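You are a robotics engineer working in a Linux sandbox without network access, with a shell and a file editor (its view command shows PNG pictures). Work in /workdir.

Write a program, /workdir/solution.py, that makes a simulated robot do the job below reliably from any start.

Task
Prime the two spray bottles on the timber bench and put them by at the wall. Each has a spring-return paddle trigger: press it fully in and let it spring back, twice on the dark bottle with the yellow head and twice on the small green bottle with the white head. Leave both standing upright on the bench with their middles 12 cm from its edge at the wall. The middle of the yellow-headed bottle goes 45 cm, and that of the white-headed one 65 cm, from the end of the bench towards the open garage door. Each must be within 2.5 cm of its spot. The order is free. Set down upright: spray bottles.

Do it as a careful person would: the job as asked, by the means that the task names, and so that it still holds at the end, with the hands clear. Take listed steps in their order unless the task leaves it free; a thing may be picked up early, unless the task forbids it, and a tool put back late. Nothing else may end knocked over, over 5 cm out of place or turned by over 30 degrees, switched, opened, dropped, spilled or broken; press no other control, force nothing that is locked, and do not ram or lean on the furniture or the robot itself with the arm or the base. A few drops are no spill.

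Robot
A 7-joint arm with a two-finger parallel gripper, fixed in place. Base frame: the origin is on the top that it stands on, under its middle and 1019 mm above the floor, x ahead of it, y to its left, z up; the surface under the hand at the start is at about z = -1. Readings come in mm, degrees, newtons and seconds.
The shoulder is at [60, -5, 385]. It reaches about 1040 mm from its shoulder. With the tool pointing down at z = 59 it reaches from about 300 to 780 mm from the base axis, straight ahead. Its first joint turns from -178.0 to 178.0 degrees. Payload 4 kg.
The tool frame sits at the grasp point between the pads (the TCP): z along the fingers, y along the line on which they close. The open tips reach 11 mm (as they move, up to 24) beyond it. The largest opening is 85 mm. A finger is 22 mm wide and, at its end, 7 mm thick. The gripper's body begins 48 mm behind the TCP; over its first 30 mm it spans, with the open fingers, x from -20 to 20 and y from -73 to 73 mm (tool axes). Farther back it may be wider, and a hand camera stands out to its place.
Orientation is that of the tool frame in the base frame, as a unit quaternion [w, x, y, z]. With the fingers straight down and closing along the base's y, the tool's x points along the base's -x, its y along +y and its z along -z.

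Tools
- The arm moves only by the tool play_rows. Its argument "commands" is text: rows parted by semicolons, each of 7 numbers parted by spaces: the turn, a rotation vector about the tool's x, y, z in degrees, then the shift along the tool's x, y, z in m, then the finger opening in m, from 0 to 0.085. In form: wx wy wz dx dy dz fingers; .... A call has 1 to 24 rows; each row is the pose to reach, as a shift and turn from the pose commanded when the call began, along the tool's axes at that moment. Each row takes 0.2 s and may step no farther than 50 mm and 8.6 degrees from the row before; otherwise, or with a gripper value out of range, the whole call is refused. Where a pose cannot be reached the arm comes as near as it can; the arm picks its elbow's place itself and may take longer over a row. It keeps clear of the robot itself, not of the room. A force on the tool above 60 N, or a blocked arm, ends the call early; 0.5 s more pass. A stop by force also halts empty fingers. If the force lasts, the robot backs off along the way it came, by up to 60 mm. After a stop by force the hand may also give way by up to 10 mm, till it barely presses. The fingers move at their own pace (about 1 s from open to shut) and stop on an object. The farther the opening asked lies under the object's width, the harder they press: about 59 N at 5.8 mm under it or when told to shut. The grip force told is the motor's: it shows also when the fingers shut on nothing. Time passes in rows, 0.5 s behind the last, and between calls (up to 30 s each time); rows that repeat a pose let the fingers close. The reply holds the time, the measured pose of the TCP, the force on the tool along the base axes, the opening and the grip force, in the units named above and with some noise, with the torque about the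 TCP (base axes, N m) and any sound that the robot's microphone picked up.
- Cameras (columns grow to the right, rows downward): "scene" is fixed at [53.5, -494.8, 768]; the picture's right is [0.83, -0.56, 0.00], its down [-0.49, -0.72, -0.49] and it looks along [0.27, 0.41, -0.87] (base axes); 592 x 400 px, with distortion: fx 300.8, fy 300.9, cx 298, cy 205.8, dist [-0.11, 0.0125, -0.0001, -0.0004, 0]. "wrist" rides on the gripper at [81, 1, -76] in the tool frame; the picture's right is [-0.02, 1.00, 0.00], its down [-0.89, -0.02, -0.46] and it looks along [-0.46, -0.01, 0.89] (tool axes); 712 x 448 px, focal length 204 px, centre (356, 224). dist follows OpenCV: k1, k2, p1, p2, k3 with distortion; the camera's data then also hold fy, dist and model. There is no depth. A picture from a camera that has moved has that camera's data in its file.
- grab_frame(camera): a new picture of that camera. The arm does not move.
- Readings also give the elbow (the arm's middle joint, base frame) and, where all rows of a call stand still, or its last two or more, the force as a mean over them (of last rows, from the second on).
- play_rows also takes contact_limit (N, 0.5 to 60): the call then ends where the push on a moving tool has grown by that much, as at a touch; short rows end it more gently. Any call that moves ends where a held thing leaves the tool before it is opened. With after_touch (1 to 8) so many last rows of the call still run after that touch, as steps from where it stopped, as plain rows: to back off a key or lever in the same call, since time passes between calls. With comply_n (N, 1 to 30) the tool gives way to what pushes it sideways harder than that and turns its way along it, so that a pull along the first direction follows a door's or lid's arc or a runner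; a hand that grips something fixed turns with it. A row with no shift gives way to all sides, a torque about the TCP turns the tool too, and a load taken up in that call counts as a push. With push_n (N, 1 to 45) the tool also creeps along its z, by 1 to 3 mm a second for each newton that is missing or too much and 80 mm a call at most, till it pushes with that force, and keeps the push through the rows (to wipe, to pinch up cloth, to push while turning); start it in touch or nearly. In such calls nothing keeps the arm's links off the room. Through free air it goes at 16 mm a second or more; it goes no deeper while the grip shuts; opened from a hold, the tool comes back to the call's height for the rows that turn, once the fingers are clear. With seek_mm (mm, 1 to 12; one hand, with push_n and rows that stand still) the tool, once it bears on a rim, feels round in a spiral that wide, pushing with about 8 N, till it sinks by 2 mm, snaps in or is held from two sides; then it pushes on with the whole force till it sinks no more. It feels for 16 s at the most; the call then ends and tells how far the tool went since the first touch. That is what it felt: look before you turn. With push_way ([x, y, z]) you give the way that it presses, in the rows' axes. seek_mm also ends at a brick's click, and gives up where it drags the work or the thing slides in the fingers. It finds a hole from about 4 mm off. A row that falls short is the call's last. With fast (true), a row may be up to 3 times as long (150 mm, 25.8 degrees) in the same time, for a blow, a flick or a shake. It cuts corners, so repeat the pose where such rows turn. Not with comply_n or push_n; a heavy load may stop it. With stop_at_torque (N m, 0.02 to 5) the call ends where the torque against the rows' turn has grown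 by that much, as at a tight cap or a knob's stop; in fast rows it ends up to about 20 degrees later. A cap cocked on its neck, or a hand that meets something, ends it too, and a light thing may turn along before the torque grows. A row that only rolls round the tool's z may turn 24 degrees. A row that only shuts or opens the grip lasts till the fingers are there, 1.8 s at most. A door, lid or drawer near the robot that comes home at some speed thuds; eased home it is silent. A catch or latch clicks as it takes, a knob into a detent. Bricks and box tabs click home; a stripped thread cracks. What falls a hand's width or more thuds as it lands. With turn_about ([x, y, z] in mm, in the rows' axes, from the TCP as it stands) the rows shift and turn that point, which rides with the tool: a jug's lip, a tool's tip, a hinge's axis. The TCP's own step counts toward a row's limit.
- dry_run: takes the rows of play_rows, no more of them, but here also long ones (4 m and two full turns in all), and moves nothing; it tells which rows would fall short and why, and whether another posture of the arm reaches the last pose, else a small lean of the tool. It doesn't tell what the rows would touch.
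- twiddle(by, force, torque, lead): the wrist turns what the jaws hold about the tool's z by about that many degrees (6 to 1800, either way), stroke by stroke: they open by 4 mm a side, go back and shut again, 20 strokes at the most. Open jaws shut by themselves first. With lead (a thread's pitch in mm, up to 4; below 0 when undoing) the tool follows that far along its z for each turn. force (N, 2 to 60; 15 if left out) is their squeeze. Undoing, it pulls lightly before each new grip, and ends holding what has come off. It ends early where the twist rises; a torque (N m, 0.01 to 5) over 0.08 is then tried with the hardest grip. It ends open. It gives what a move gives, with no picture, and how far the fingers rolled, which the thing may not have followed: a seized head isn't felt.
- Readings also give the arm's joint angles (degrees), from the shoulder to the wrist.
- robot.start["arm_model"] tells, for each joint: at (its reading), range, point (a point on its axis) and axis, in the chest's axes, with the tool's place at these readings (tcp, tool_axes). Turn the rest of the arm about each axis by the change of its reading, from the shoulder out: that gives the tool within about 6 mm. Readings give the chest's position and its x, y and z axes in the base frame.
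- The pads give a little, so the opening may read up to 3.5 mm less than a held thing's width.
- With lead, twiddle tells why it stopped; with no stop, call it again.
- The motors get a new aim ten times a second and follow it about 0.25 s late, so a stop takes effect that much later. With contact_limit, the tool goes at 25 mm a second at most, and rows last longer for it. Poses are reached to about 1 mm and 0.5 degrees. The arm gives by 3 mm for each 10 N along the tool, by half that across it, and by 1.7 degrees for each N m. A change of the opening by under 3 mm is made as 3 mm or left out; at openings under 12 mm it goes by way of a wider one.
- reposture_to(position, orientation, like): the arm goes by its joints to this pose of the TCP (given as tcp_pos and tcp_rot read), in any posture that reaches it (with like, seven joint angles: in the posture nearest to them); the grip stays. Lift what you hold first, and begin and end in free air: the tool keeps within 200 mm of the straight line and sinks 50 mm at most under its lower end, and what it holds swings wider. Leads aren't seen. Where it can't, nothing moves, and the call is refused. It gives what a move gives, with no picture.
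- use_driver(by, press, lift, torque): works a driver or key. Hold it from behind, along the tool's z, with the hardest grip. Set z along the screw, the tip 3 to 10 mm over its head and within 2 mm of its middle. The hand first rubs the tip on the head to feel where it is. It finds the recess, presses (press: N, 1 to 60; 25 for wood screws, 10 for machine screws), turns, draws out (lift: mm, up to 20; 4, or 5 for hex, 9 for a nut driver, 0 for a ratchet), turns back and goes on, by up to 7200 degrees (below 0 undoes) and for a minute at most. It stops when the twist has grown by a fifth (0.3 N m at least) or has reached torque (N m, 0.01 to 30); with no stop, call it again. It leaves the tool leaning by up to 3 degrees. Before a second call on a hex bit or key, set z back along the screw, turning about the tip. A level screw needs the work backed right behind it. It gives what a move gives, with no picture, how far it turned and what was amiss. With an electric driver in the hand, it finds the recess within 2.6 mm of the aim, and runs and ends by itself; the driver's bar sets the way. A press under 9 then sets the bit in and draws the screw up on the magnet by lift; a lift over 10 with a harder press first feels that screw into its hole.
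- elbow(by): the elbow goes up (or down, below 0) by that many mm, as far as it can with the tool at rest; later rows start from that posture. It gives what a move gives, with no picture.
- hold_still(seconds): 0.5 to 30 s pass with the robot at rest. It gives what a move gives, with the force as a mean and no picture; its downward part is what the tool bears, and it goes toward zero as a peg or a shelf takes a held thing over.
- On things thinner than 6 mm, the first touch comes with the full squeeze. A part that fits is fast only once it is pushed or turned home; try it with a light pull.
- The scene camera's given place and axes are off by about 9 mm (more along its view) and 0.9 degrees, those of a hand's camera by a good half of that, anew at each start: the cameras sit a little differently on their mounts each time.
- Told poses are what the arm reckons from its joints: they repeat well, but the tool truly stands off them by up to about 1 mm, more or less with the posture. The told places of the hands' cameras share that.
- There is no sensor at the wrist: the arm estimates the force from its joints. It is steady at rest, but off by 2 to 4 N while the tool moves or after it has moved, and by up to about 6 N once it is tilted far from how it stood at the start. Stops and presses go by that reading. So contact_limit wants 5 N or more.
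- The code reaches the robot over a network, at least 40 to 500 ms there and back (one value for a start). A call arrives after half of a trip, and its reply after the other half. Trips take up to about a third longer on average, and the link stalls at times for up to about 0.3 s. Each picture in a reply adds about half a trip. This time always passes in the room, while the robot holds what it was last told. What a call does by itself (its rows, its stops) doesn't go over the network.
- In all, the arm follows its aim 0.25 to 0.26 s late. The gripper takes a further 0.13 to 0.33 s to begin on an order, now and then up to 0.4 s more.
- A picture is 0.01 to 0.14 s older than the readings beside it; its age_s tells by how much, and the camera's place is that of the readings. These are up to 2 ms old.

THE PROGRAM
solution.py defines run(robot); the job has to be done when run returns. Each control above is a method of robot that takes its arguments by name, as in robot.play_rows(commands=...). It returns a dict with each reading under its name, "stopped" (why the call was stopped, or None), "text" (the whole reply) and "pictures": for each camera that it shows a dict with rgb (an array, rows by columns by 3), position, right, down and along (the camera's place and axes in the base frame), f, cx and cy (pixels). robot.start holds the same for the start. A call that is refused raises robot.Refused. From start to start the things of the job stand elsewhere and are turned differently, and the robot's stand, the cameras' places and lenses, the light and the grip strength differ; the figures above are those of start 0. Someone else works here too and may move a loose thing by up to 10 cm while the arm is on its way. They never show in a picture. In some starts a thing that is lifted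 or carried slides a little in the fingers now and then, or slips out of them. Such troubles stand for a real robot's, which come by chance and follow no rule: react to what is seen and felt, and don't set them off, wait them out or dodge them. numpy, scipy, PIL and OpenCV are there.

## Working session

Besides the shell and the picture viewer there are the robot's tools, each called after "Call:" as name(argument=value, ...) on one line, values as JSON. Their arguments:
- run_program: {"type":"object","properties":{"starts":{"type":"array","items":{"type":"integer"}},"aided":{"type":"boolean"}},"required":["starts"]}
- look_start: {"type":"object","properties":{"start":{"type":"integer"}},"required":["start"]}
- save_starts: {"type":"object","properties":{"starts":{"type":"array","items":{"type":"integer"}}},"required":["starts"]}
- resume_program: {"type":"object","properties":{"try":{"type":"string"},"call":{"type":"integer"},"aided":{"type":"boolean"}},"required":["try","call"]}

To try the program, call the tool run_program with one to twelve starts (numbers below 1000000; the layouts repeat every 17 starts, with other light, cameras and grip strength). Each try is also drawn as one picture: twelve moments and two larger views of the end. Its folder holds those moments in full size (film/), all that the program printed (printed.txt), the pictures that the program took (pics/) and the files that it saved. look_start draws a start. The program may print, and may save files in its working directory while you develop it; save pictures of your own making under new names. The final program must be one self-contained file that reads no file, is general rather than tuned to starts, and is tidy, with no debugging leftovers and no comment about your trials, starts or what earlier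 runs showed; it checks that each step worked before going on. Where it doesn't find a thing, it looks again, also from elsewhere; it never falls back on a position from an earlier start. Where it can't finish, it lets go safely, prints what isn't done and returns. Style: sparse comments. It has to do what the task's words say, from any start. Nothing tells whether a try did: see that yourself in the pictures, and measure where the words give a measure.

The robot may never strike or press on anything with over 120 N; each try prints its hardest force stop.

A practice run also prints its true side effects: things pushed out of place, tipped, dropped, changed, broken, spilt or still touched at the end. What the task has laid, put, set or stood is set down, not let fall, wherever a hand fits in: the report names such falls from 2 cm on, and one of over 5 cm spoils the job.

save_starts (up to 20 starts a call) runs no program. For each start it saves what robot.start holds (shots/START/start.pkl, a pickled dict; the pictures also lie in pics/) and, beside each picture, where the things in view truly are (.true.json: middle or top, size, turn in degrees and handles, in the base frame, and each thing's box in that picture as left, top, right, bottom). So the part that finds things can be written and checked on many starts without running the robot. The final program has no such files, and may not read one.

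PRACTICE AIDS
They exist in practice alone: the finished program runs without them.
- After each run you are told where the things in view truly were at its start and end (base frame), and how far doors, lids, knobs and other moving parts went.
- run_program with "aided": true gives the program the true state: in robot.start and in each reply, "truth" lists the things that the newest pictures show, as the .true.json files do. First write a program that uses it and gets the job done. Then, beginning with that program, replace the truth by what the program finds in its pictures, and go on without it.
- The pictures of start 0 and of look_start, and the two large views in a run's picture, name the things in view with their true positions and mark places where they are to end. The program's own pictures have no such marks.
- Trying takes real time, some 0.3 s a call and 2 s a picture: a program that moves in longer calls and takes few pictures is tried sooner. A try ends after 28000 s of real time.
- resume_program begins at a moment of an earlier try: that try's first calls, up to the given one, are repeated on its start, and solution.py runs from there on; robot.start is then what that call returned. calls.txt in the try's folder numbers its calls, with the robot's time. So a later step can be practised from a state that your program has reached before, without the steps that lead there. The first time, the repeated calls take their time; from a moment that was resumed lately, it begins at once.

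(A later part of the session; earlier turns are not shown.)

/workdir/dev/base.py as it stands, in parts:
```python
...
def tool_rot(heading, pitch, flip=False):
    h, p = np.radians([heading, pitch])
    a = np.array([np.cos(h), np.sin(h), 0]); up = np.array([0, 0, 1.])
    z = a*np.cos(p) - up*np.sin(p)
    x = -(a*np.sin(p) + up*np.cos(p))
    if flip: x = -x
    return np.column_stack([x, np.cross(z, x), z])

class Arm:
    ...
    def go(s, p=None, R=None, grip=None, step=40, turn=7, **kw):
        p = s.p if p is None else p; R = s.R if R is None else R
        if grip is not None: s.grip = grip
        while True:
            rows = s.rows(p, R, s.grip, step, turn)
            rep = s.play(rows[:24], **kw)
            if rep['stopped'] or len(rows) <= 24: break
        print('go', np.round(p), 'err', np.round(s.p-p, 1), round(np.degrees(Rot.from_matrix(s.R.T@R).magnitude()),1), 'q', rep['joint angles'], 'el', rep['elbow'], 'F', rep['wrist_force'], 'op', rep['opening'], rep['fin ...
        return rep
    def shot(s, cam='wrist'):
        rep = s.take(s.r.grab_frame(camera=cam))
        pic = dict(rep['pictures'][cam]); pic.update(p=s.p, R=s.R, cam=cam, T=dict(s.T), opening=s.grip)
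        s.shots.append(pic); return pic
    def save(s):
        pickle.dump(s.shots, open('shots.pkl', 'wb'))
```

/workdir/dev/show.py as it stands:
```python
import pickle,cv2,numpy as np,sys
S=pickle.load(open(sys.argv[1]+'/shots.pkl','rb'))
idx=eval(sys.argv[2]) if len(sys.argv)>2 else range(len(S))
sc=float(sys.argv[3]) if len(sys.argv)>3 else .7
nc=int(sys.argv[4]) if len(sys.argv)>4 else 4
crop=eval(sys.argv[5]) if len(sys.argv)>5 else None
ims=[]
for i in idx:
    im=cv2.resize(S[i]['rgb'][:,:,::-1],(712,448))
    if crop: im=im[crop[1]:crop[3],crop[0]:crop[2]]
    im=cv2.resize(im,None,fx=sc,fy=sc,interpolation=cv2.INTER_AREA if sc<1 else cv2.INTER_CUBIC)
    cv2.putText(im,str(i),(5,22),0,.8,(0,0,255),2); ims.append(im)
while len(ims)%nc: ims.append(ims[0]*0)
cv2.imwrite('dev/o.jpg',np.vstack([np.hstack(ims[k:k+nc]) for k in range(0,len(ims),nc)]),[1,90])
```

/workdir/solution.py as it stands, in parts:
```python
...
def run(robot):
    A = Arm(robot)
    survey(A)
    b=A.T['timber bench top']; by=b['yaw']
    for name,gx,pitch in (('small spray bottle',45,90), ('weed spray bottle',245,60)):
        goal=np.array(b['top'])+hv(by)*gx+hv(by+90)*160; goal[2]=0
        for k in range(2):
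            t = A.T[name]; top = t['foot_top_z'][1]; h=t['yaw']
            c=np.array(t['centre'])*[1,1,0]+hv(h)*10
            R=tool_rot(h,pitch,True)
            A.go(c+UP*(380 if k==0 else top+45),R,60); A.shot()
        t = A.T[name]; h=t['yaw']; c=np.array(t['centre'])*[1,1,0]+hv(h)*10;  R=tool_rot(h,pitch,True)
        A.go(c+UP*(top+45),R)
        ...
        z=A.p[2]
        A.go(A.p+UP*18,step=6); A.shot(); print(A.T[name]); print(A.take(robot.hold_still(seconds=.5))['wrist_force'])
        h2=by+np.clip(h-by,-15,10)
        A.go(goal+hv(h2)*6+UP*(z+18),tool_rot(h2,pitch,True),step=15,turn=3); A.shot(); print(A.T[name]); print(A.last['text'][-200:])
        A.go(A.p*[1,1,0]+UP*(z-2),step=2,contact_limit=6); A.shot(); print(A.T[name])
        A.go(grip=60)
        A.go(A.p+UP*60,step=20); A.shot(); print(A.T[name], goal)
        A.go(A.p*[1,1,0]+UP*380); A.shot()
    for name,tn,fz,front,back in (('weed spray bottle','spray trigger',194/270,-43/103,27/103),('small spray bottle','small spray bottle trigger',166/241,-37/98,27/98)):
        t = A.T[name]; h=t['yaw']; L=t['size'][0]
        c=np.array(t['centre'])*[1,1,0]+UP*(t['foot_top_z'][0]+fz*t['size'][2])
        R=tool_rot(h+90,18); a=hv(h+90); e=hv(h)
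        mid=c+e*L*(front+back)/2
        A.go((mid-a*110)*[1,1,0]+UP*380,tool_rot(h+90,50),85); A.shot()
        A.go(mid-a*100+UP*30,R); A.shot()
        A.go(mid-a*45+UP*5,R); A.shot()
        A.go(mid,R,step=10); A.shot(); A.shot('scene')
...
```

```bash
cd /workdir; sed -E "s/ q \[[^]]*\] el \[[^]]*\]//; s/'name': '[a-z ]*', //; s/'size': \[[^]]*\], //; s/err \[[^]]*\] [0-9.]*//" runs/005_start11/printed.txt | sed -n 13,100p | grep -v -e chest -e joints -e elbow | cut -c1-130;  python3 dev/show.py runs/005_start11 "[0,1,2,3,4,5,6,7,9,10,11,12,18,19,20,21]" .55
```

```text
go [521.  74. 204.]  F [0.5, 3.6, 2.3] op 60.5 0.1 None
go [521.  74. 204.]  F [1.1, 4.1, 2.3] op 24.1 30.1 None
go [521.  74. 222.]  F [1.4, 2.9, -4.6] op 24.1 29.4 None
{'centre': [511.0, 73.0, 123.0], 'yaw': 3.0, 'tilt': 0, 'foot_top_z': [8.0, 238.0]}
[1.3, 2.7, -4.8]
go [427. 179. 222.]  F [-1.1, 3.8, -4.3] op 24.1 30.0 None
{'centre': [416.0, 178.0, 123.0], 'yaw': 3.0, 'tilt': 1, 'foot_top_z': [8.0, 239.0]}
taken
go [426. 181. 202.]  F [0.5, 1.9, -1.1] op 24.1 30.4 stopped in row 11: the force on the tool changed by as much as was asked; the
{'centre': [416.0, 178.0, 105.0], 'yaw': 3.0, 'tilt': 1, 'foot_top_z': [-10.0, 221.0]}
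go [427. 180. 205.]  F [0.8, 2.2, 1.8] op 59.9 0.1 None
go [426. 180. 265.]  F [0.5, 0.8, 0.8] op 59.9 0.0 None
{'centre': [416.0, 177.0, 105.0], 'yaw': 3.0, 'tilt': 0, 'foot_top_z': [-10.0, 220.0]} [420.56457607 179.13584359   0.        ]
go [426. 180. 380.]  F [-1.1, 2.1, -0.1] op 59.9 0.0 None
go [840. 144. 380.]  F [0.1, 3.2, 1.8] op 59.9 0.2 None
go [840. 144. 296.]  F [-0.7, 1.1, 1.8] op 59.9 0.1 None
go [840. 144. 296.]  F [-0.3, 0.9, 1.6] op 59.9 0.1 None
go [840. 144. 235.]  F [0.7, 1.6, 0.2] op 59.9 0.0 None
go [840. 144. 235.]  F [0.6, 1.5, -0.1] op 28.8 30.0 None
go [840. 144. 253.]  F [2.4, 1.8, -3.1] op 28.8 30.0 None
{'centre': [829.0, 144.0, 138.0], 'yaw': -2.0, 'tilt': 0, 'foot_top_z': [7.0, 269.0]}
[2.3, 2.0, -2.7]
go [626. 189. 253.]  F [0.7, 2.5, -1.3] op 28.8 30.2 None
{'centre': [617.0, 188.0, 139.0], 'yaw': -1.0, 'tilt': 0, 'foot_top_z': [8.0, 269.0]}
taken
go [627. 189. 233.]  F [0.0, 4.5, 2.8] op 28.8 30.0 None
{'centre': [617.0, 188.0, 121.0], 'yaw': -1.0, 'tilt': 0, 'foot_top_z': [-10.0, 252.0]}
go [627. 189. 235.]  F [0.0, 4.3, 1.1] op 60.5 0.0 None
go [626. 189. 295.]  F [0.9, 4.1, 1.0] op 60.5 0.0 None
{'centre': [617.0, 188.0, 121.0], 'yaw': -1.0, 'tilt': 0, 'foot_top_z': [-10.0, 251.0]} [620.29048302 189.60303484   0.        ]
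go [626. 189. 380.]  F [0.2, 2.6, 1.2] op 60.5 0.0 None
go [607.  78. 380.]  F [-1.8, 3.4, 1.2] op 85.1 0.0 None
go [608.  88. 208.]  F [-0.5, 5.4, 2.2] op 85.1 0.0 None
go [609. 143. 183.]  F [-2.1, 4.3, 3.8] op 85.1 0.0 None
go [609. 188. 178.]  F [0.7, 4.6, 3.0] op 85.1 0.1 None
go [609. 188. 178.]  F [0.7, 4.7, 3.1] op 70.3 0.1 None
   trig -0.0 [617.0, 188.0, 121.0] 0 -1.0 69.6
go [611. 188. 178.]  F [-0.4, 5.3, 3.2] op 64.7 0.9 None
   trig 0.3 [619.0, 188.0, 121.0] 1 -2.0 63.6
go [613. 188. 178.]  F [0.3, 5.2, 6.3] op 57.1 3.2 None
   trig 9.2 [618.0, 189.0, 121.0] 1 -2.0 59.6
go [615. 188. 178.]  F [0.6, 5.2, 7.2] op 55.7 5.0 None
   trig 13.2 [617.0, 189.0, 121.0] 1 -2.0 55.6
go [617. 188. 178.]  F [-0.9, 4.9, 7.8] op 50.1 4.3 None
   trig 17.2 [616.0, 190.0, 121.0] 1 -2.0 51.6
go [619. 188. 178.]  F [-2.2, 5.1, 7.9] op 46.8 7.4 None
   trig 22.2 [617.0, 191.0, 122.0] 1 -2.0 47.6
go [619. 188. 178.]  F [-2.0, 5.7, 8.2] op 45.6 17.4 None
   trig 24.0 [618.0, 191.0, 122.0] 2 -2.0 43.6
go [619. 188. 178.]  F [-0.7, 5.2, 8.3] op 45.6 28.8 None
   trig 24.0 [617.0, 191.0, 122.0] 2 -1.0 39.6
go [619. 188. 178.]  F [0.1, 5.9, 10.7] op 45.6 28.1 None
   trig 24.0 [617.0, 191.0, 122.0] 2 -2.0 35.6
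go [609. 188. 178.]  F [-1.4, 5.4, 3.5] op 85.1 0.1 None
   trig -0.0 {'centre': [614.0, 188.0, 121.0], 'yaw': -2.0, 'tilt': 0, 'foot_top_z': [-10.0, 252.0]}
go [609. 188. 178.]  F [-1.6, 5.2, 2.4] op 70.3 0.4 None
   trig -0.0 [615.0, 189.0, 121.0] 0 -2.0 69.6
go [619. 188. 178.]  F [-1.0, 4.6, 8.7] op 44.8 24.7 None
   trig 24.0 [617.0, 193.0, 122.0] 3 -2.0 35.6
go [609. 188. 178.]  F [-1.2, 6.0, 3.7] op 85.1 0.0 None
   trig -0.0 {'centre': [611.0, 190.0, 121.0], 'yaw': -2.0, 'tilt': 0, 'foot_top_z': [-10.0, 252.0]}
go [608.  88. 198.]  F [-1.3, 5.2, 3.0] op 85.1 0.0 None
go [607.  78. 380.]  F [0.7, 5.7, 1.0] op 85.1 0.0 None
go [417.  67. 380.]  F [-1.2, 2.7, 0.5] op 85.1 0.0 None
go [416.  77. 178.]  F [0.7, 3.2, 2.5] op 85.1 0.0 None
go [413. 132. 153.]  F [-0.8, 4.8, 4.7] op 85.1 0.1 None
go [411. 177. 148.]  F [-0.3, 4.2, 2.6] op 85.1 0.1 None
go [411. 177. 148.]  F [-0.6, 4.3, 2.1] op 68.3 0.1 None
   trig -0.0 [416.0, 177.0, 105.0] 0 3.0 68.3
go [412. 177. 148.]  F [-1.6, 3.8, 2.0] op 62.7 0.4 None
   trig -0.0 [419.0, 179.0, 105.0] 0 2.0 62.3
go [414. 177. 148.]  F [-1.7, 3.5, 1.0] op 64.1 1.0 stopped in row 1: the held thing left the tool; the commanded pose is now the 
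   trig 3.3 [419.0, 179.0, 105.0] 0 2.0 58.3
go [416. 177. 148.]  F [-2.0, 3.6, 2.2] op 53.5 5.1 None
   trig 13.9 [417.0, 180.0, 106.0] 1 2.0 54.3
go [417. 177. 148.]  F [-1.8, 3.3, 1.7] op 49.6 5.8 None
   trig 20.0 [417.0, 181.0, 106.0] 1 2.0 50.3
go [417. 177. 148.]  F [-1.5, 3.4, 1.4] op 49.3 16.7 None
   trig 20.0 [416.0, 181.0, 105.0] 1 3.0 46.3
go [417. 177. 148.]  F [-1.4, 4.1, 1.4] op 49.3 28.3 None
   trig 20.0 [416.0, 181.0, 106.0] 1 3.0 42.3
go [417. 177. 148.]  F [-1.7, 3.8, 1.0] op 49.3 28.3 None
   trig 20.0 [416.0, 181.0, 106.0] 1 2.0 38.3
go [417. 177. 148.]  F [-2.2, 4.1, 0.7] op 49.3 28.0 None
   trig 20.0 [415.0, 181.0, 106.0] 1 3.0 34.3
go [411. 177. 148.]  F [-1.4, 3.8, 1.7] op 85.1 0.1 None
   trig -0.0 {'centre': [419.0, 180.0, 105.0], 'yaw': 2.0, 'tilt': 0, 'foot_top_z': [-10.0, 220.0]}
go [411. 177. 148.]  F [-0.8, 3.0, 2.4] op 68.3 0.0 None
```

View /workdir/dev/o.jpg

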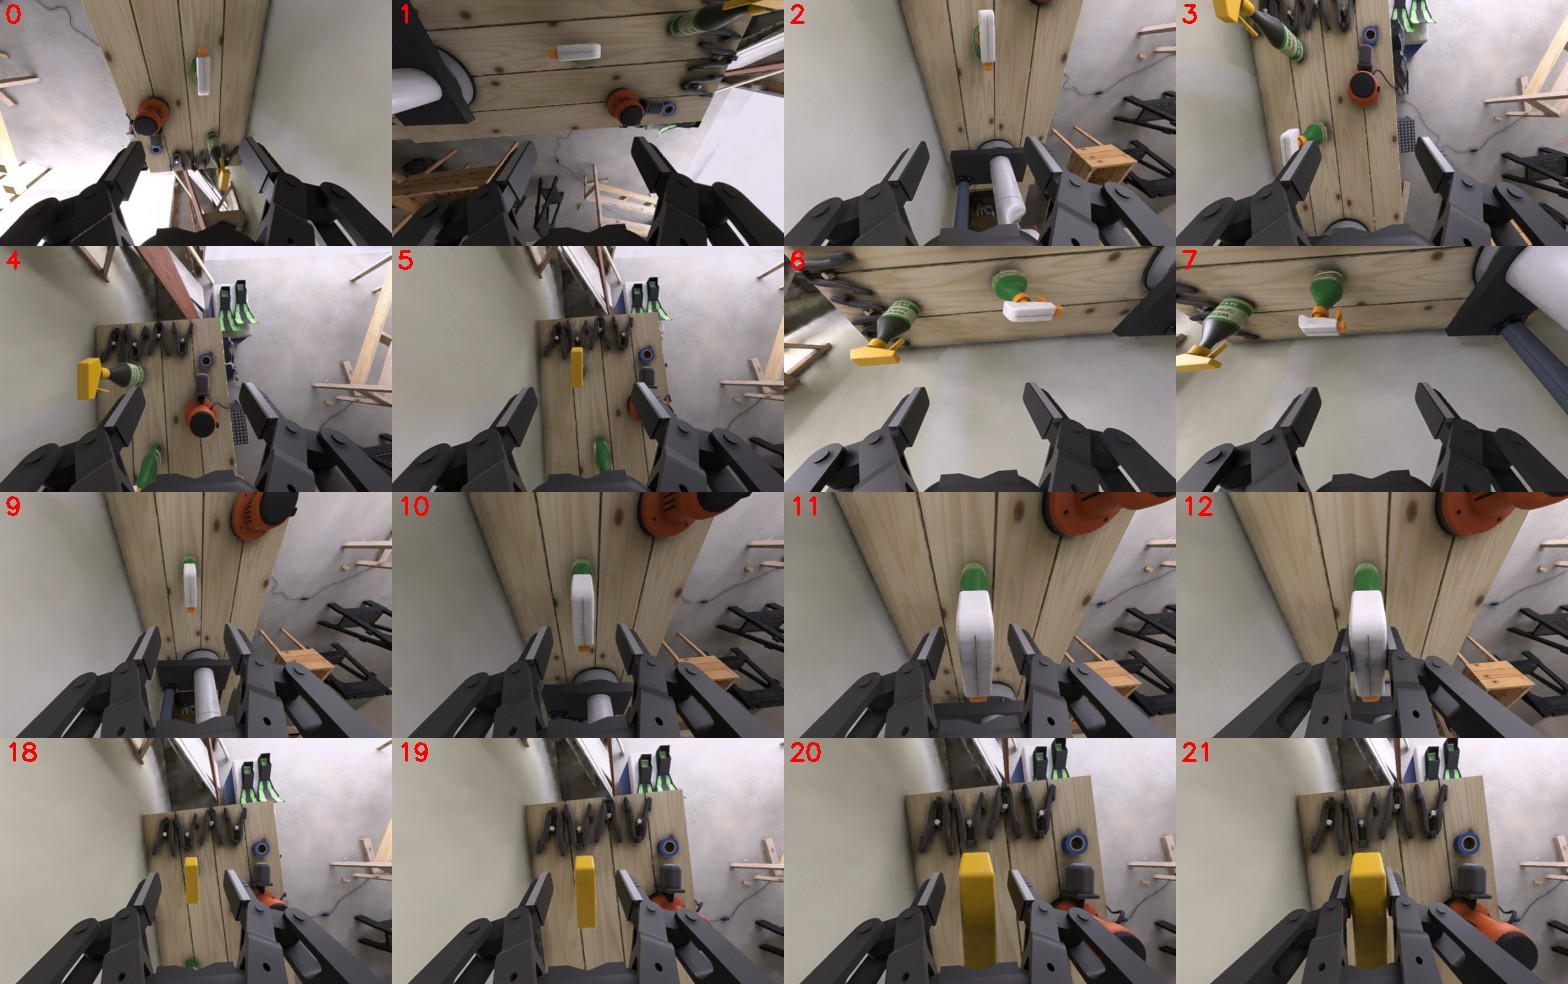

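```bash
cd /workdir; grep -o "stopped in row.*" runs/005_start11/printed.txt; python3 dev/show.py runs/005_start11 "[27,28,29,30,40,31,46,47,48,49,59,50]" .55
```

```text
stopped in row 11: the force on the tool changed by as much as was asked; the commanded pose now lies on the row's line, as far along as the tool got
stopped in row 1: the held thing left the tool; the commanded pose is now the measured one
```

View /workdir/dev/o.jpg

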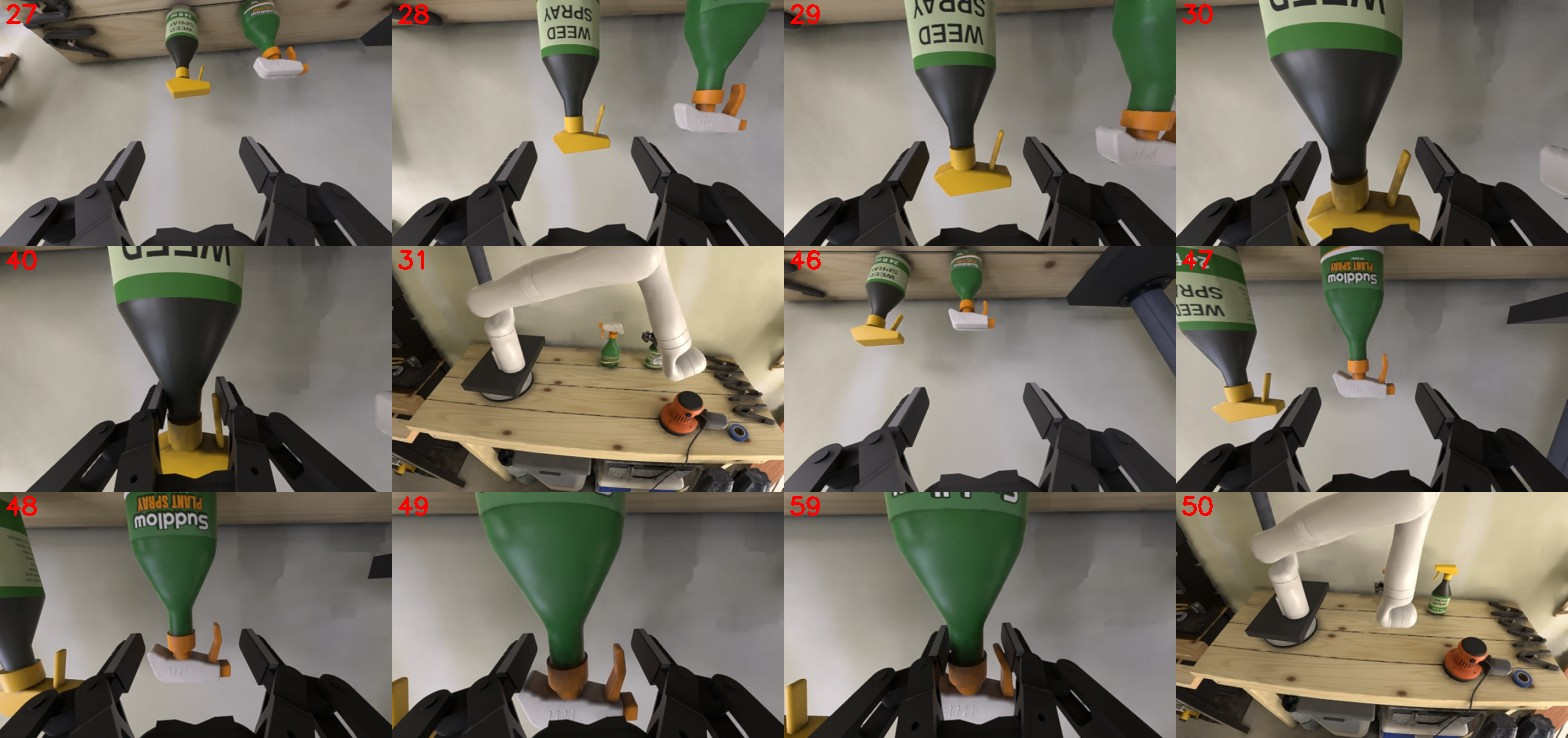

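```bash
cd /workdir; cat > dev/e2.py <<'E'
def hv(deg): return np.array([np.cos(np.radians(deg)), np.sin(np.radians(deg)), 0])
UP=np.array([0,0,1.])
def S(A,tag,cam='wrist'):
    A.shot(cam)['tag']=tag
def survey(A):
    A.go(A.p*[1,1,0]+[0,0,400])
    A.go([520,0,400]); S(A,'survey')
    sg = np.sign(A.last['joint angles'][6]) if 'joint angles' in A.last else np.sign(A.r.start['joint angles'][6])
    A.go(R=tool_rot(-90*sg, 90)); S(A,'survey')
    A.go([420,100,400],tool_rot(0, 90, True)); S(A,'survey')
    A.go([540,-120,400],tool_rot(0, 65, True)); S(A,'survey')
    A.go([780,-80,400],tool_rot(0, 55, True)); S(A,'survey')
    A.go([760,130,400],tool_rot(0, 55, True)); S(A,'survey')
    A.go([660,100,400],tool_rot(90, 80)); S(A,'survey')
    A.go([440,20,400],tool_rot(90, 70)); S(A,'survey'); S(A,'scene','scene')
def run(robot):
  A = Arm(robot)
  try:
    survey(A)
    b=A.T['timber bench top']; by=b['yaw']
    for name,gx,pitch in (('small spray bottle',45,90), ('weed spray bottle',245,60)):
        goal=np.array(b['top'])+hv(by)*gx+hv(by+90)*160; goal[2]=0
        for k in range(3):
            t = A.T[name]; top = t['foot_top_z'][1]; h=t['yaw']
            c=np.array(t['centre'])*[1,1,0]+hv(h)*10
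            R=tool_rot(h,pitch,True)
            if k==2 and np.linalg.norm((c-A.p)[:2])<5: break
            A.go(c+UP*(380 if k==0 else top+45),R,60); S(A,'hover'+name[0])
        A.go(c+UP*(top-16),R,step=20); S(A,'astride'+name[0])
        A.go(grip=0); S(A,'held'+name[0])
        z=A.p[2]
        A.go(A.p+UP*18,step=6); S(A,'held'+name[0]); print(A.T[name])
        h2=by+np.clip(h-by,-15,10)
        A.go(goal+hv(h2)*6+UP*(z+18),tool_rot(h2,pitch,True),step=15,turn=3); S(A,'held'+name[0]); print(A.T[name])
        A.go(A.p*[1,1,0]+UP*(z-2),step=2,contact_limit=6)
        A.go(grip=60)
        A.go(A.p+UP*60,step=20); S(A,'hover'+name[0]); print(A.T[name], goal)
        A.go(A.p*[1,1,0]+UP*380)
    for name,tn,fz,front,back in (('weed spray bottle','spray trigger',197/270,-43/103,27/103),('small spray bottle','small spray bottle trigger',166/241,-37/98,27/98)):
        t = A.T[name]; h=t['yaw']; L=t['size'][0]
        if t['tilt']>5: continue
        c=np.array(t['centre'])*[1,1,0]+UP*(t['foot_top_z'][0]+fz*t['size'][2])
        R=tool_rot(h+90,18); a=hv(h+90); e=hv(h)
        mid=c+e*L*(front+back)/2
        A.go((mid-a*110)*[1,1,0]+UP*380,tool_rot(h+90,70),85); S(A,'side'+name[0])
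        A.go(mid-a*100+UP*30,R); S(A,'side'+name[0])
        A.go(mid-a*45+UP*5,R); S(A,'side'+name[0])
        if np.linalg.norm(np.subtract(A.T[name]['centre'],t['centre']))<4:
          A.go(mid,R,step=10); S(A,'open'+name[0])
          W=L*(back-front)
          for rep in range(2):
            A.go(mid,R,W+4)
            A.go(mid+e*(8 if fz>.7 else 5),R,W-31,step=3)
            A.go(grip=W-31)
            S(A,'press'+name[0]); print('   trig',A.T[tn]['now'],A.T[name]['centre'],A.T[name]['tilt'],A.T[name]['yaw'], round(W,1), L)
            A.go(mid,R,85,step=4); S(A,'open'+name[0]);  print('   trig',A.T[tn]['now'],A.T[name]['centre'])
        A.go(mid-a*100+UP*20,R,step=20)
        A.go((mid-a*110)*[1,1,0]+UP*380,tool_rot(h+90,50),85)
    if WALL:
        o=np.array(b['top'])*[1,1,0]+hv(by)*145+UP*400
        A.go(o+hv(by+90)*220,tool_rot(by+90,10),0)
        A.go(o+hv(by+90)*420,step=4,contact_limit=7)
        print('WALL',(A.p-o)@hv(by+90)+24, A.last['stopped'])
        A.go(o+hv(by+90)*220)
  finally:
    A.save(); print(' '*2500)
WALL=True
E
cat dev/base.py dev/e2.py > solution.py
```

```text
(no output)
```

Call:
run_program(starts=[0,1,2,4,5,8], aided=true)

```text
start 0: the program ran to its end; ended at 116 s after 99 calls; force stops 0; side effects: none; picture: runs/006_start0/film.png
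truly, at the start (base frame, mm): spray trigger middle [725.0, 152.0, 212.0], turned to -0.0 degrees (shut 0.0, open 24.0); small spray bottle trigger middle [464.0, 101.0, 189.0], turned to -0.0 degrees (shut 0.0, open 20.0); weed spray bottle middle [754.0, 136.0, 132.0], turned -28.0 degrees; timber bench top top [389.0, -13.0, -1.0], turned 1.0 degrees; small spray bottle middle [495.0, 101.0, 118.0], turned 1.0 degrees; sander switch middle [665.0, -198.0, 119.0], slid to 0.0 (shut 0.0, open 12.0); orbital sander middle [725.0, -156.0, 77.0], turned -7.0 degrees; sander pad middle [677.0, -150.0, 5.0], turned to 0.0 degrees (shut 0.0, open 360.0); insulating tape middle [879.0, -222.0, 8.0], turned 15.0 degrees
truly, at the end (base frame, mm): spray trigger middle [601.0, 163.0, 212.0], turned to -0.0 degrees (shut 0.0, open 24.0); small spray bottle trigger middle [384.0, 132.0, 189.0], turned to -0.0 degrees (shut 0.0, open 20.0); weed spray bottle middle [633.0, 154.0, 132.0], turned -15.0 degrees; timber bench top top [389.0, -13.0, -1.0], turned 1.0 degrees; small spray bottle middle [414.0, 140.0, 118.0], turned 15.0 degrees
truly, parts that move: spray trigger turns from 0 (shut) to 24 (open) degrees: -0 at the start, -0 to 24 on the way, -0 at the end; small spray bottle trigger turns from 0 (shut) to 20 (open) degrees: -0 at the start, -0 to 20 on the way, -0 at the end; sander switch slides from 0 (shut) to 12 (open) mm: 0 at the start, 0 to 0 on the way, 0 at the end; sander pad turns from 0 (shut) to 360 (open) degrees: 0 at the start, 0 to 0 on the way, 0 at the end

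start 1: the program ran to its end; ended at 126 s after 99 calls; force stops 0; side effects: none; picture: runs/006_start1/film.png
truly, at the start (base frame, mm): spray trigger middle [689.0, 107.0, 205.0], turned to -0.0 degrees (shut 0.0, open 24.0); small spray bottle trigger middle [508.0, 68.0, 191.0], turned to -0.0 degrees (shut 0.0, open 20.0); weed spray bottle middle [719.0, 98.0, 127.0], turned -17.0 degrees; timber bench top top [424.0, 52.0, -4.0], turned -1.0 degrees; small spray bottle middle [539.0, 68.0, 118.0], turned -1.0 degrees; sander switch middle [696.0, -139.0, 116.0], slid to 0.0 (shut 0.0, open 12.0); orbital sander middle [757.0, -98.0, 74.0], turned -9.0 degrees; sander pad middle [710.0, -91.0, 3.0], turned to 0.0 degrees (shut 0.0, open 360.0)
truly, at the end (base frame, mm): spray trigger middle [640.0, 219.0, 205.0], turned to -0.0 degrees (shut 0.0, open 24.0); small spray bottle trigger middle [440.0, 204.0, 191.0], turned to -0.0 degrees (shut 0.0, open 20.0); weed spray bottle middle [670.0, 210.0, 127.0], turned -16.0 degrees; timber bench top top [424.0, 52.0, -4.0], turned -1.0 degrees; small spray bottle middle [471.0, 204.0, 118.0], turned 1.0 degrees
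truly, parts that move: spray trigger turns from 0 (shut) to 24 (open) degrees: -0 at the start, -0 to 24 on the way, -0 at the end; small spray bottle trigger turns from 0 (shut) to 20 (open) degrees: -0 at the start, -0 to 20 on the way, -0 at the end; sander switch slides from 0 (shut) to 12 (open) mm: 0 at the start, 0 to 0 on the way, 0 at the end; sander pad turns from 0 (shut) to 360 (open) degrees: 0 at the start, 0 to 0 on the way, 0 at the end

start 2: the program ran to its end; ended at 137 s after 99 calls; force stops 0; side effects: none; picture: runs/006_start2/film.png
truly, at the start (base frame, mm): spray trigger middle [752.0, 82.0, 201.0], turned to -0.0 degrees (shut 0.0, open 24.0); small spray bottle trigger middle [500.0, -91.0, 172.0], turned to -0.0 degrees (shut 0.0, open 20.0); weed spray bottle middle [784.0, 82.0, 123.0], turned 0.0 degrees; timber bench top top [420.0, 30.0, -7.0], turned 1.0 degrees; small spray bottle middle [530.0, -91.0, 105.0], turned 1.0 degrees; sander switch middle [697.0, -155.0, 113.0], slid to 0.0 (shut 0.0, open 12.0); orbital sander middle [757.0, -113.0, 71.0], turned -7.0 degrees; sander pad middle [709.0, -107.0, -1.0], turned to 0.0 degrees (shut 0.0, open 360.0)
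truly, at the end (base frame, mm): spray trigger middle [631.0, 199.0, 201.0], turned to -0.0 degrees (shut 0.0, open 24.0); small spray bottle trigger middle [425.0, 189.0, 172.0], turned to -0.0 degrees (shut 0.0, open 20.0); weed spray bottle middle [664.0, 199.0, 123.0], turned 0.0 degrees; timber bench top top [420.0, 30.0, -7.0], turned 1.0 degrees; small spray bottle middle [455.0, 190.0, 105.0], turned 2.0 degrees
truly, parts that move: spray trigger turns from 0 (shut) to 24 (open) degrees: -0 at the start, -0 to 24 on the way, -0 at the end; small spray bottle trigger turns from 0 (shut) to 20 (open) degrees: -0 at the start, -0 to 20 on the way, -0 at the end; sander switch slides from 0 (shut) to 12 (open) mm: 0 at the start, 0 to 0 on the way, 0 at the end; sander pad turns from 0 (shut) to 360 (open) degrees: 0 at the start, 0 to 0 on the way, 0 at the end

start 4: the program ran to its end; ended at 125 s after 99 calls; force stops 0; side effects: none; picture: runs/006_start4/film.png
truly, at the start (base frame, mm): spray trigger middle [683.0, 126.0, 206.0], turned to -0.0 degrees (shut 0.0, open 24.0); small spray bottle trigger middle [524.0, 41.0, 176.0], turned to -0.0 degrees (shut 0.0, open 20.0); weed spray bottle middle [712.0, 112.0, 127.0], turned -26.0 degrees; timber bench top top [368.0, 33.0, -4.0], turned 0.0 degrees; small spray bottle middle [557.0, 41.0, 108.0], turned 0.0 degrees; sander switch middle [642.0, -154.0, 116.0], slid to 0.0 (shut 0.0, open 12.0); orbital sander middle [703.0, -113.0, 74.0], turned -8.0 degrees; sander pad middle [655.0, -107.0, 2.0], turned to 0.0 degrees (shut 0.0, open 360.0)
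truly, at the end (base frame, mm): spray trigger middle [579.0, 205.0, 206.0], turned to -0.0 degrees (shut 0.0, open 24.0); small spray bottle trigger middle [373.0, 156.0, 176.0], turned to -0.0 degrees (shut 0.0, open 20.0); weed spray bottle middle [610.0, 196.0, 127.0], turned -16.0 degrees; timber bench top top [368.0, 33.0, -4.0], turned 0.0 degrees; small spray bottle middle [401.0, 173.0, 108.0], turned 32.0 degrees
truly, parts that move: spray trigger turns from 0 (shut) to 24 (open) degrees: -0 at the start, -0 to 24 on the way, -0 at the end; small spray bottle trigger turns from 0 (shut) to 20 (open) degrees: -0 at the start, -0 to 20 on the way, -0 at the end; sander switch slides from 0 (shut) to 12 (open) mm: 0 at the start, 0 to 0 on the way, 0 at the end; sander pad turns from 0 (shut) to 360 (open) degrees: 0 at the start, 0 to 0 on the way, 0 at the end

start 5: the program ran to its end; ended at 119 s after 99 calls; force stops 0; side effects: none; picture: runs/006_start5/film.png
truly, at the start (base frame, mm): spray trigger middle [744.0, 60.0, 218.0], turned to -0.0 degrees (shut 0.0, open 24.0); small spray bottle trigger middle [431.0, -96.0, 164.0], turned to -0.0 degrees (shut 0.0, open 20.0); weed spray bottle middle [775.0, 51.0, 134.0], turned -16.0 degrees; timber bench top top [421.0, 25.0, -6.0], turned -6.0 degrees; small spray bottle middle [463.0, -99.0, 100.0], turned -6.0 degrees; sander switch middle [675.0, -189.0, 114.0], slid to 0.0 (shut 0.0, open 12.0); orbital sander middle [740.0, -154.0, 72.0], turned -14.0 degrees; sander pad middle [693.0, -142.0, 1.0], turned to 0.0 degrees (shut 0.0, open 360.0)
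truly, at the end (base frame, mm): spray trigger middle [651.0, 173.0, 218.0], turned to -0.0 degrees (shut 0.0, open 24.0); small spray bottle trigger middle [449.0, 186.0, 164.0], turned to -0.0 degrees (shut 0.0, open 20.0); weed spray bottle middle [683.0, 164.0, 134.0], turned -15.0 degrees; timber bench top top [421.0, 25.0, -6.0], turned -6.0 degrees; small spray bottle middle [481.0, 183.0, 100.0], turned -4.0 degrees
truly, parts that move: spray trigger turns from 0 (shut) to 24 (open) degrees: -0 at the start, -0 to 24 on the way, -0 at the end; small spray bottle trigger turns from 0 (shut) to 20 (open) degrees: -0 at the start, -0 to 20 on the way, -0 at the end; sander switch slides from 0 (shut) to 12 (open) mm: 0 at the start, 0 to 0 on the way, 0 at the end; sander pad turns from 0 (shut) to 360 (open) degrees: 0 at the start, 0 to 0 on the way, 0 at the end

start 8: the program ran to its end; ended at 137 s after 99 calls; force stops 0; side effects: plant mister trigger was not taken as far as it goes; picture: runs/006_start8/film.png
truly, at the start (base frame, mm): spray trigger middle [802.0, 88.0, 212.0], turned to -0.0 degrees (shut 0.0, open 24.0); small spray bottle trigger middle [531.0, -7.0, 170.0], turned to -0.0 degrees (shut 0.0, open 20.0); weed spray bottle middle [831.0, 70.0, 132.0], turned -32.0 degrees; timber bench top top [415.0, 41.0, -3.0], turned 0.0 degrees; small spray bottle middle [562.0, -7.0, 105.0], turned 0.0 degrees; sander switch middle [688.0, -149.0, 117.0], slid to 0.0 (shut 0.0, open 12.0); orbital sander middle [749.0, -109.0, 75.0], turned -8.0 degrees; sander pad middle [701.0, -101.0, 4.0], turned to 0.0 degrees (shut 0.0, open 360.0)
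truly, at the end (base frame, mm): spray trigger middle [619.0, 215.0, 212.0], turned to -0.0 degrees (shut 0.0, open 24.0); small spray bottle trigger middle [380.0, 147.0, 170.0], turned to -0.0 degrees (shut 0.0, open 20.0); weed spray bottle middle [651.0, 207.0, 132.0], turned -15.0 degrees; timber bench top top [415.0, 41.0, -3.0], turned 0.0 degrees; small spray bottle middle [411.0, 150.0, 105.0], turned 6.0 degrees
truly, parts that move: spray trigger turns from 0 (shut) to 24 (open) degrees: -0 at the start, -0 to 24 on the way, -0 at the end; small spray bottle trigger turns from 0 (shut) to 20 (open) degrees: -0 at the start, -0 to 20 on the way, -0 at the end; sander switch slides from 0 (shut) to 12 (open) mm: 0 at the start, 0 to 0 on the way, 0 at the end; sander pad turns from 0 (shut) to 360 (open) degrees: 0 at the start, 0 to 0 on the way, 0 at the end
```

```bash
cd /workdir; cat > dev/p.sh <<'E'
sed -E "s/ q \[[^]]*\] el \[[^]]*\]//; s/'name': '[a-z ]*', //; s/'size': \[[^]]*\], //; s/err \[[^]]*\] [0-9.]*//; s/\.0([],])/\1/g" $1/printed.txt | cut -c1-140
E
grep -h WALL runs/006*/printed.txt | cut -c1-50; for s in 0 4 8; do echo == $s; sh dev/p.sh runs/006_start$s | tail -n 21 | head -n 15; done;  for s in 1 2 5; do echo == $s; sh dev/p.sh runs/006_start$s | grep -B1 "trig 2\|trig 1" | grep -v '^--'; done
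```

```text
WALL 277.62638403155074 stopped in row 11: the for
WALL 279.76882593532844 stopped in row 12: the for
WALL 277.52988974332254 stopped in row 11: the for
WALL 278.4 stopped in row 11: the force on the too
WALL 279.2825730620983 stopped in row 11: the forc
WALL 277.1 stopped in row 11: the force on the too
== 0
go [423. 104. 168.]  F [-1.3, 2.5, -2.5] op 85.1 0.1 None
go [422. 149. 163.]  F [-0.7, 1.1, -2.4] op 85.1 0.1 None
go [422. 149. 163.]  F [-1.4, 1.2, -2.6] op 69.2 0.0 None
go [427. 149. 163.]  F [-1.3, 0.6, -0.6] op 48.3 40.6 None
go [427. 149. 163.]  F [-1.2, 0.7, -0.1] op 48.3 59.3 None
   trig 20.0 [425, 151, 118] 2 1.0 65.3 100.0
go [422. 149. 163.]  F [-1.4, 2.4, -2.3] op 85.1 0.0 None
   trig -0.0 [422, 148, 118]
go [422. 149. 163.]  F [-3.4, 1.6, -0.5] op 69.7 1.0 None
go [427. 149. 163.]  F [-0.6, 1.8, -1.2] op 47.1 50.8 None
go [428. 148. 163.]  F [-0.8, 1.9, -1.4] op 47.1 58.6 None
   trig 20.0 [423, 151, 120] 4 3.0 65.3 100.0
go [422. 149. 163.]  F [-1.4, 2.3, -3.9] op 85.1 0.3 None
   trig -0.0 [416, 147, 118]
go [424.  49. 183.]  F [-1.1, 2.6, -3.3] op 85.1 0.1 None
== 4
go [405. 147. 156.]  F [0.2, 3.2, -0.3] op 84.8 0.0 None
go [405. 192. 151.]  F [0.5, 1.6, 0.1] op 84.8 0.1 None
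go [405. 192. 151.]  F [0, 1.8, 0] op 73.6 0.0 None
go [410. 192. 151.]  F [0.8, 2.2, 3.2] op 53.5 40.0 None
go [410. 191. 152.]  F [1, 2.1, 3.3] op 53.5 46.2 None
   trig 20.0 [408, 195, 109] 2 -1.0 69.2 106.0
go [405. 192. 151.]  F [-0.6, 2.7, -0.3] op 85.1 0.1 None
   trig -0.0 [403, 192, 108]
go [405. 192. 151.]  F [-3.2, 2.1, 1.9] op 73.6 1.1 None
go [410. 192. 151.]  F [1.7, 1.4, 1.3] op 51.5 37.5 None
go [411. 192. 152.]  F [2, 1.5, 1.5] op 51.5 45.5 None
   trig 20.0 [407, 197, 110] 4 1.0 69.2 106.0
go [405. 192. 151.]  F [-0.7, 2.2, -0.9] op 85.1 0.1 None
   trig -0.0 [401, 191, 108]
go [405.  92. 171.]  F [0.5, 2.2, 0.2] op 85.1 0.1 None
== 8
go [451. 155. 151.]  F [0, 0.6, -1] op 85.2 0.0 None
go [451. 200. 146.]  F [0.7, 0.3, -0.8] op 85.2 0.1 None
go [451. 200. 146.]  F [0.5, 0.3, -0.8] op 69.2 0.1 None
go [456. 200. 146.]  F [1.4, -0.1, -0.2] op 48.5 78.5 None
go [456. 200. 146.]  F [0.8, -0.5, -0.5] op 46.1 93.8 None
   trig 20.0 [444, 202, 111] 12 3.0 65.3 100.0
go [451. 200. 146.]  F [-0.6, 0.4, -1.7] op 84.8 0.0 None
   trig -0.0 [437, 197, 110]
go [451. 200. 146.]  F [-1.1, 0.4, -0.7] op 70.0 0.0 None
go [456. 200. 146.]  F [-2, 0.8, 4.2] op 35.5 9.7 None
go [456. 202. 147.]  F [-0.5, 0.6, -1.2] op 33.7 0.2 stopped in row 1: the held thing left the tool; the commanded pose is now the measured 
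   trig -0.0 [443, 203, 107] 3 7.0 65.3 100.0
go [451. 200. 146.]  F [1.4, 0.8, 0] op 85.2 0.1 None
   trig -0.0 [427, 197, 107]
go [451. 100. 166.]  F [0.2, 0.6, -1.7] op 85.2 0.0 None
== 1
go [669. 209. 188.]  F [0, -5.3, -0.4] op 44.8 37.4 None
   trig 24.0 [670, 213, 127] 1 -16.0 65.2 96.0
go [669. 209. 188.]  F [-0.6, -3.4, -1.8] op 44.8 38.4 None
   trig 24.0 [670, 212, 127] 1 -16.0 65.2 96.0
go [468. 212. 164.]  F [0.3, -5, -0.9] op 47.6 38.7 None
   trig 20.0 [465, 215, 119] 2 -1.0 65.3 100.0
go [467. 213. 162.]  F [1.2, -4.3, -2.9] op 45.6 38.3 None
   trig 20.0 [464, 215, 119] 3 1.0 65.3 100.0
== 2
go [660. 194. 184.]  F [0.4, 0.2, 4.5] op 46.0 49.9 None
   trig 24.0 [657, 199, 125] 3 0.0 66.6 98.0
go [660. 195. 184.]  F [0.1, 1.3, 4.4] op 46.0 45.0 None
   trig 24.0 [657, 201, 124] 2 -1.0 66.6 98.0
go [458. 187. 148.]  F [0.7, 1.4, 4] op 47.6 53.8 None
   trig 20.0 [455, 191, 106] 3 1.0 64.0 98.0
go [458. 188. 148.]  F [0.8, 0.9, 3.9] op 48.0 54.2 None
   trig 20.0 [455, 192, 106] 2 2.0 64.0 98.0
== 5
go [679. 159. 199.]  F [2.2, -1.7, 3.8] op 44.5 48.4 None
   trig 24.0 [677, 164, 135] 2 -16.0 67.3 99.0
go [679. 159. 199.]  F [3.2, -4.1, 4.6] op 44.5 49.6 None
   trig 24.0 [679, 167, 135] 1 -15.0 67.3 99.0
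go [480. 180. 141.]  F [2.3, -2, 3.1] op 52.8 53.0 None
   trig 20.0 [478, 184, 101] 2 -6.0 67.9 104.0
go [478. 182. 141.]  F [2.4, -1.3, 4.2] op 53.6 52.9 None
   trig 20.0 [478, 185, 100] 1 -3.0 67.9 104.0
```

```bash
cd /workdir; python3 dev/show.py runs/006_start8 "[32,33,34,35,36,37,38]" .8 4 "(130,100,580,448)"
```

```text
(no output)
```

View /workdir/dev/o.jpg

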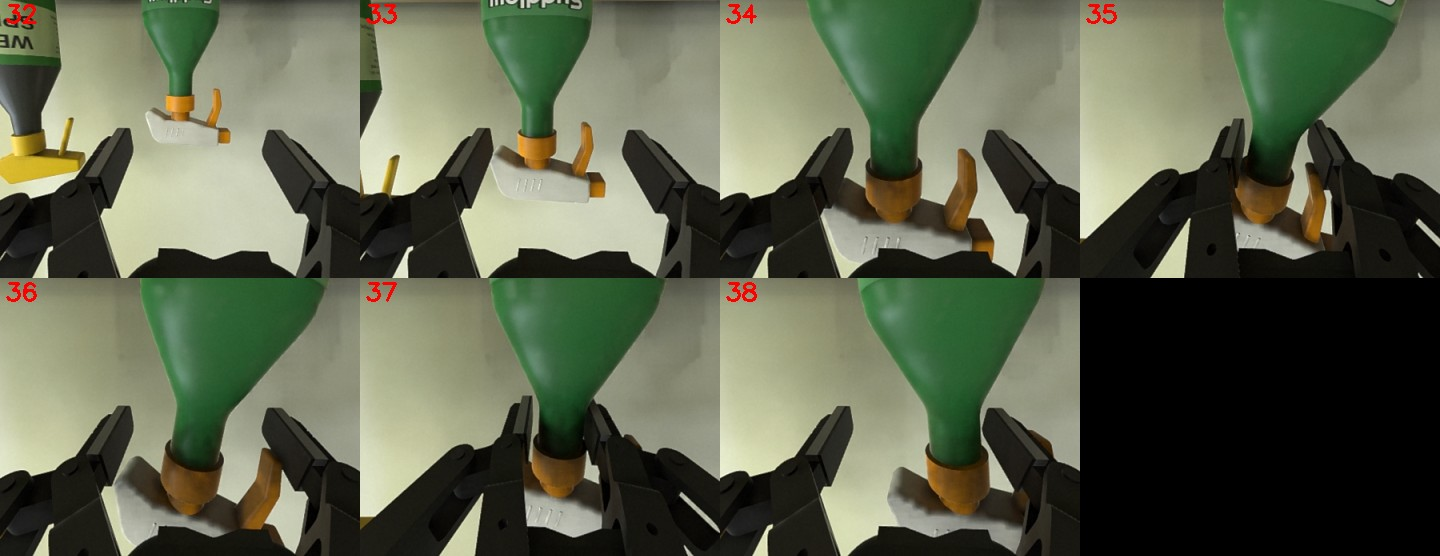

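```bash
cd /workdir; grep -n "" runs/006_start8/calls.txt | sed -n 48,54p; cat > dev/e3.py <<'E'
def hv(deg): return np.array([np.cos(np.radians(deg)), np.sin(np.radians(deg)), 0])
UP=np.array([0,0,1.])
def ext(w): return np.sqrt(57.15**2-(w/2-5.3)**2)-43.4
import builtins
def print(*a):
    if a[0]!='go': builtins.print(*a)
def run(robot):
  A = Arm(robot)
  try:
    A.shot('scene')
    for name,tn,H,zs,front,back in (('weed spray bottle','spray trigger',270,((197,0),(202,0),(208,0)),-43/103,27/103),('small spray bottle','small spray bottle trigger',241,((166,0),(171,0),(176,0),(168,10),(162,0),(181,0)),-37/98,27/98)):
      for fz,roll in zs:
        t = A.T[name]; h=t['yaw']; L=t['size'][0]
        if t['tilt']>5: continue
        c=np.array(t['centre'])*[1,1,0]+UP*(t['foot_top_z'][0]+(fz+12)/H*t['size'][2]-12)
        a=hv(h+90); e=hv(h); R=Rot.from_rotvec(-a*roll,degrees=True).as_matrix()@tool_rot(h+90,15)
        mid=c+e*L*(front+back)/2; z=R[:,2]
        if A.p[2]>300: A.go((mid-a*110)*[1,1,0]+UP*380,tool_rot(h+90,70),85)
        W=L*(back-front)
        A.go(mid-z*70,R,W+12)
        A.go(mid,R,step=10); A.shot()
        print(name,fz,roll,'W',round(W,1),'moved',np.subtract(A.T[name]['centre'],t['centre']),A.T[name]['tilt'])
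        A.go(mid,R,W+3); prev=W+3; s=''
        for g in np.arange(W-3,W-32,-3.05):
            w=max(g,prev-3)
            r=A.go(mid+e*max(W-w,0)/2-z*(ext(min(w,W))-ext(W)),R,g)
            tr={x['name']:x for x in r['truth']}
            s+=f" | {W-g:.0f}:{W-r['opening']:.1f} {r['finger_force']:.0f}N {tr[tn]['now'] if tn in tr else None}"+('!' if r['stopped'] else '')
            if W-r['opening']>10 and r['opening']-g>1 and r['finger_force']>15: break
            prev=r['opening']
        print(s)
        A.shot(); print('   trig',A.T[tn]['now'],np.subtract(A.T[name]['centre'],t['centre']),A.T[name]['tilt'],A.T[name]['yaw']-h)
        A.go(mid,R,W+12,step=3); A.shot();  print('   after',np.subtract(A.T[name]['centre'],t['centre']),A.T[name]['tilt'],A.T[name]['yaw']-h)
        d=np.subtract(A.T[name]['centre'],t['centre'])@e
        A.go(mid+e*d,R)
        A.go(mid+e*d-z*70,R,step=20); A.shot()
      A.go((mid-a*110)*[1,1,0]+UP*380,tool_rot(h+90,50),85); A.shot()
  finally:
    A.save()
E
cat dev/base.py dev/e3.py > solution.py
```

```text
48:48 70.6 s play_rows
49:49 73.0 s play_rows
50:50 74.4 s play_rows
51:51 74.7 s grab_frame
52:52 75.9 s play_rows
53:53 79.8 s play_rows
54:54 80.1 s grab_frame
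```

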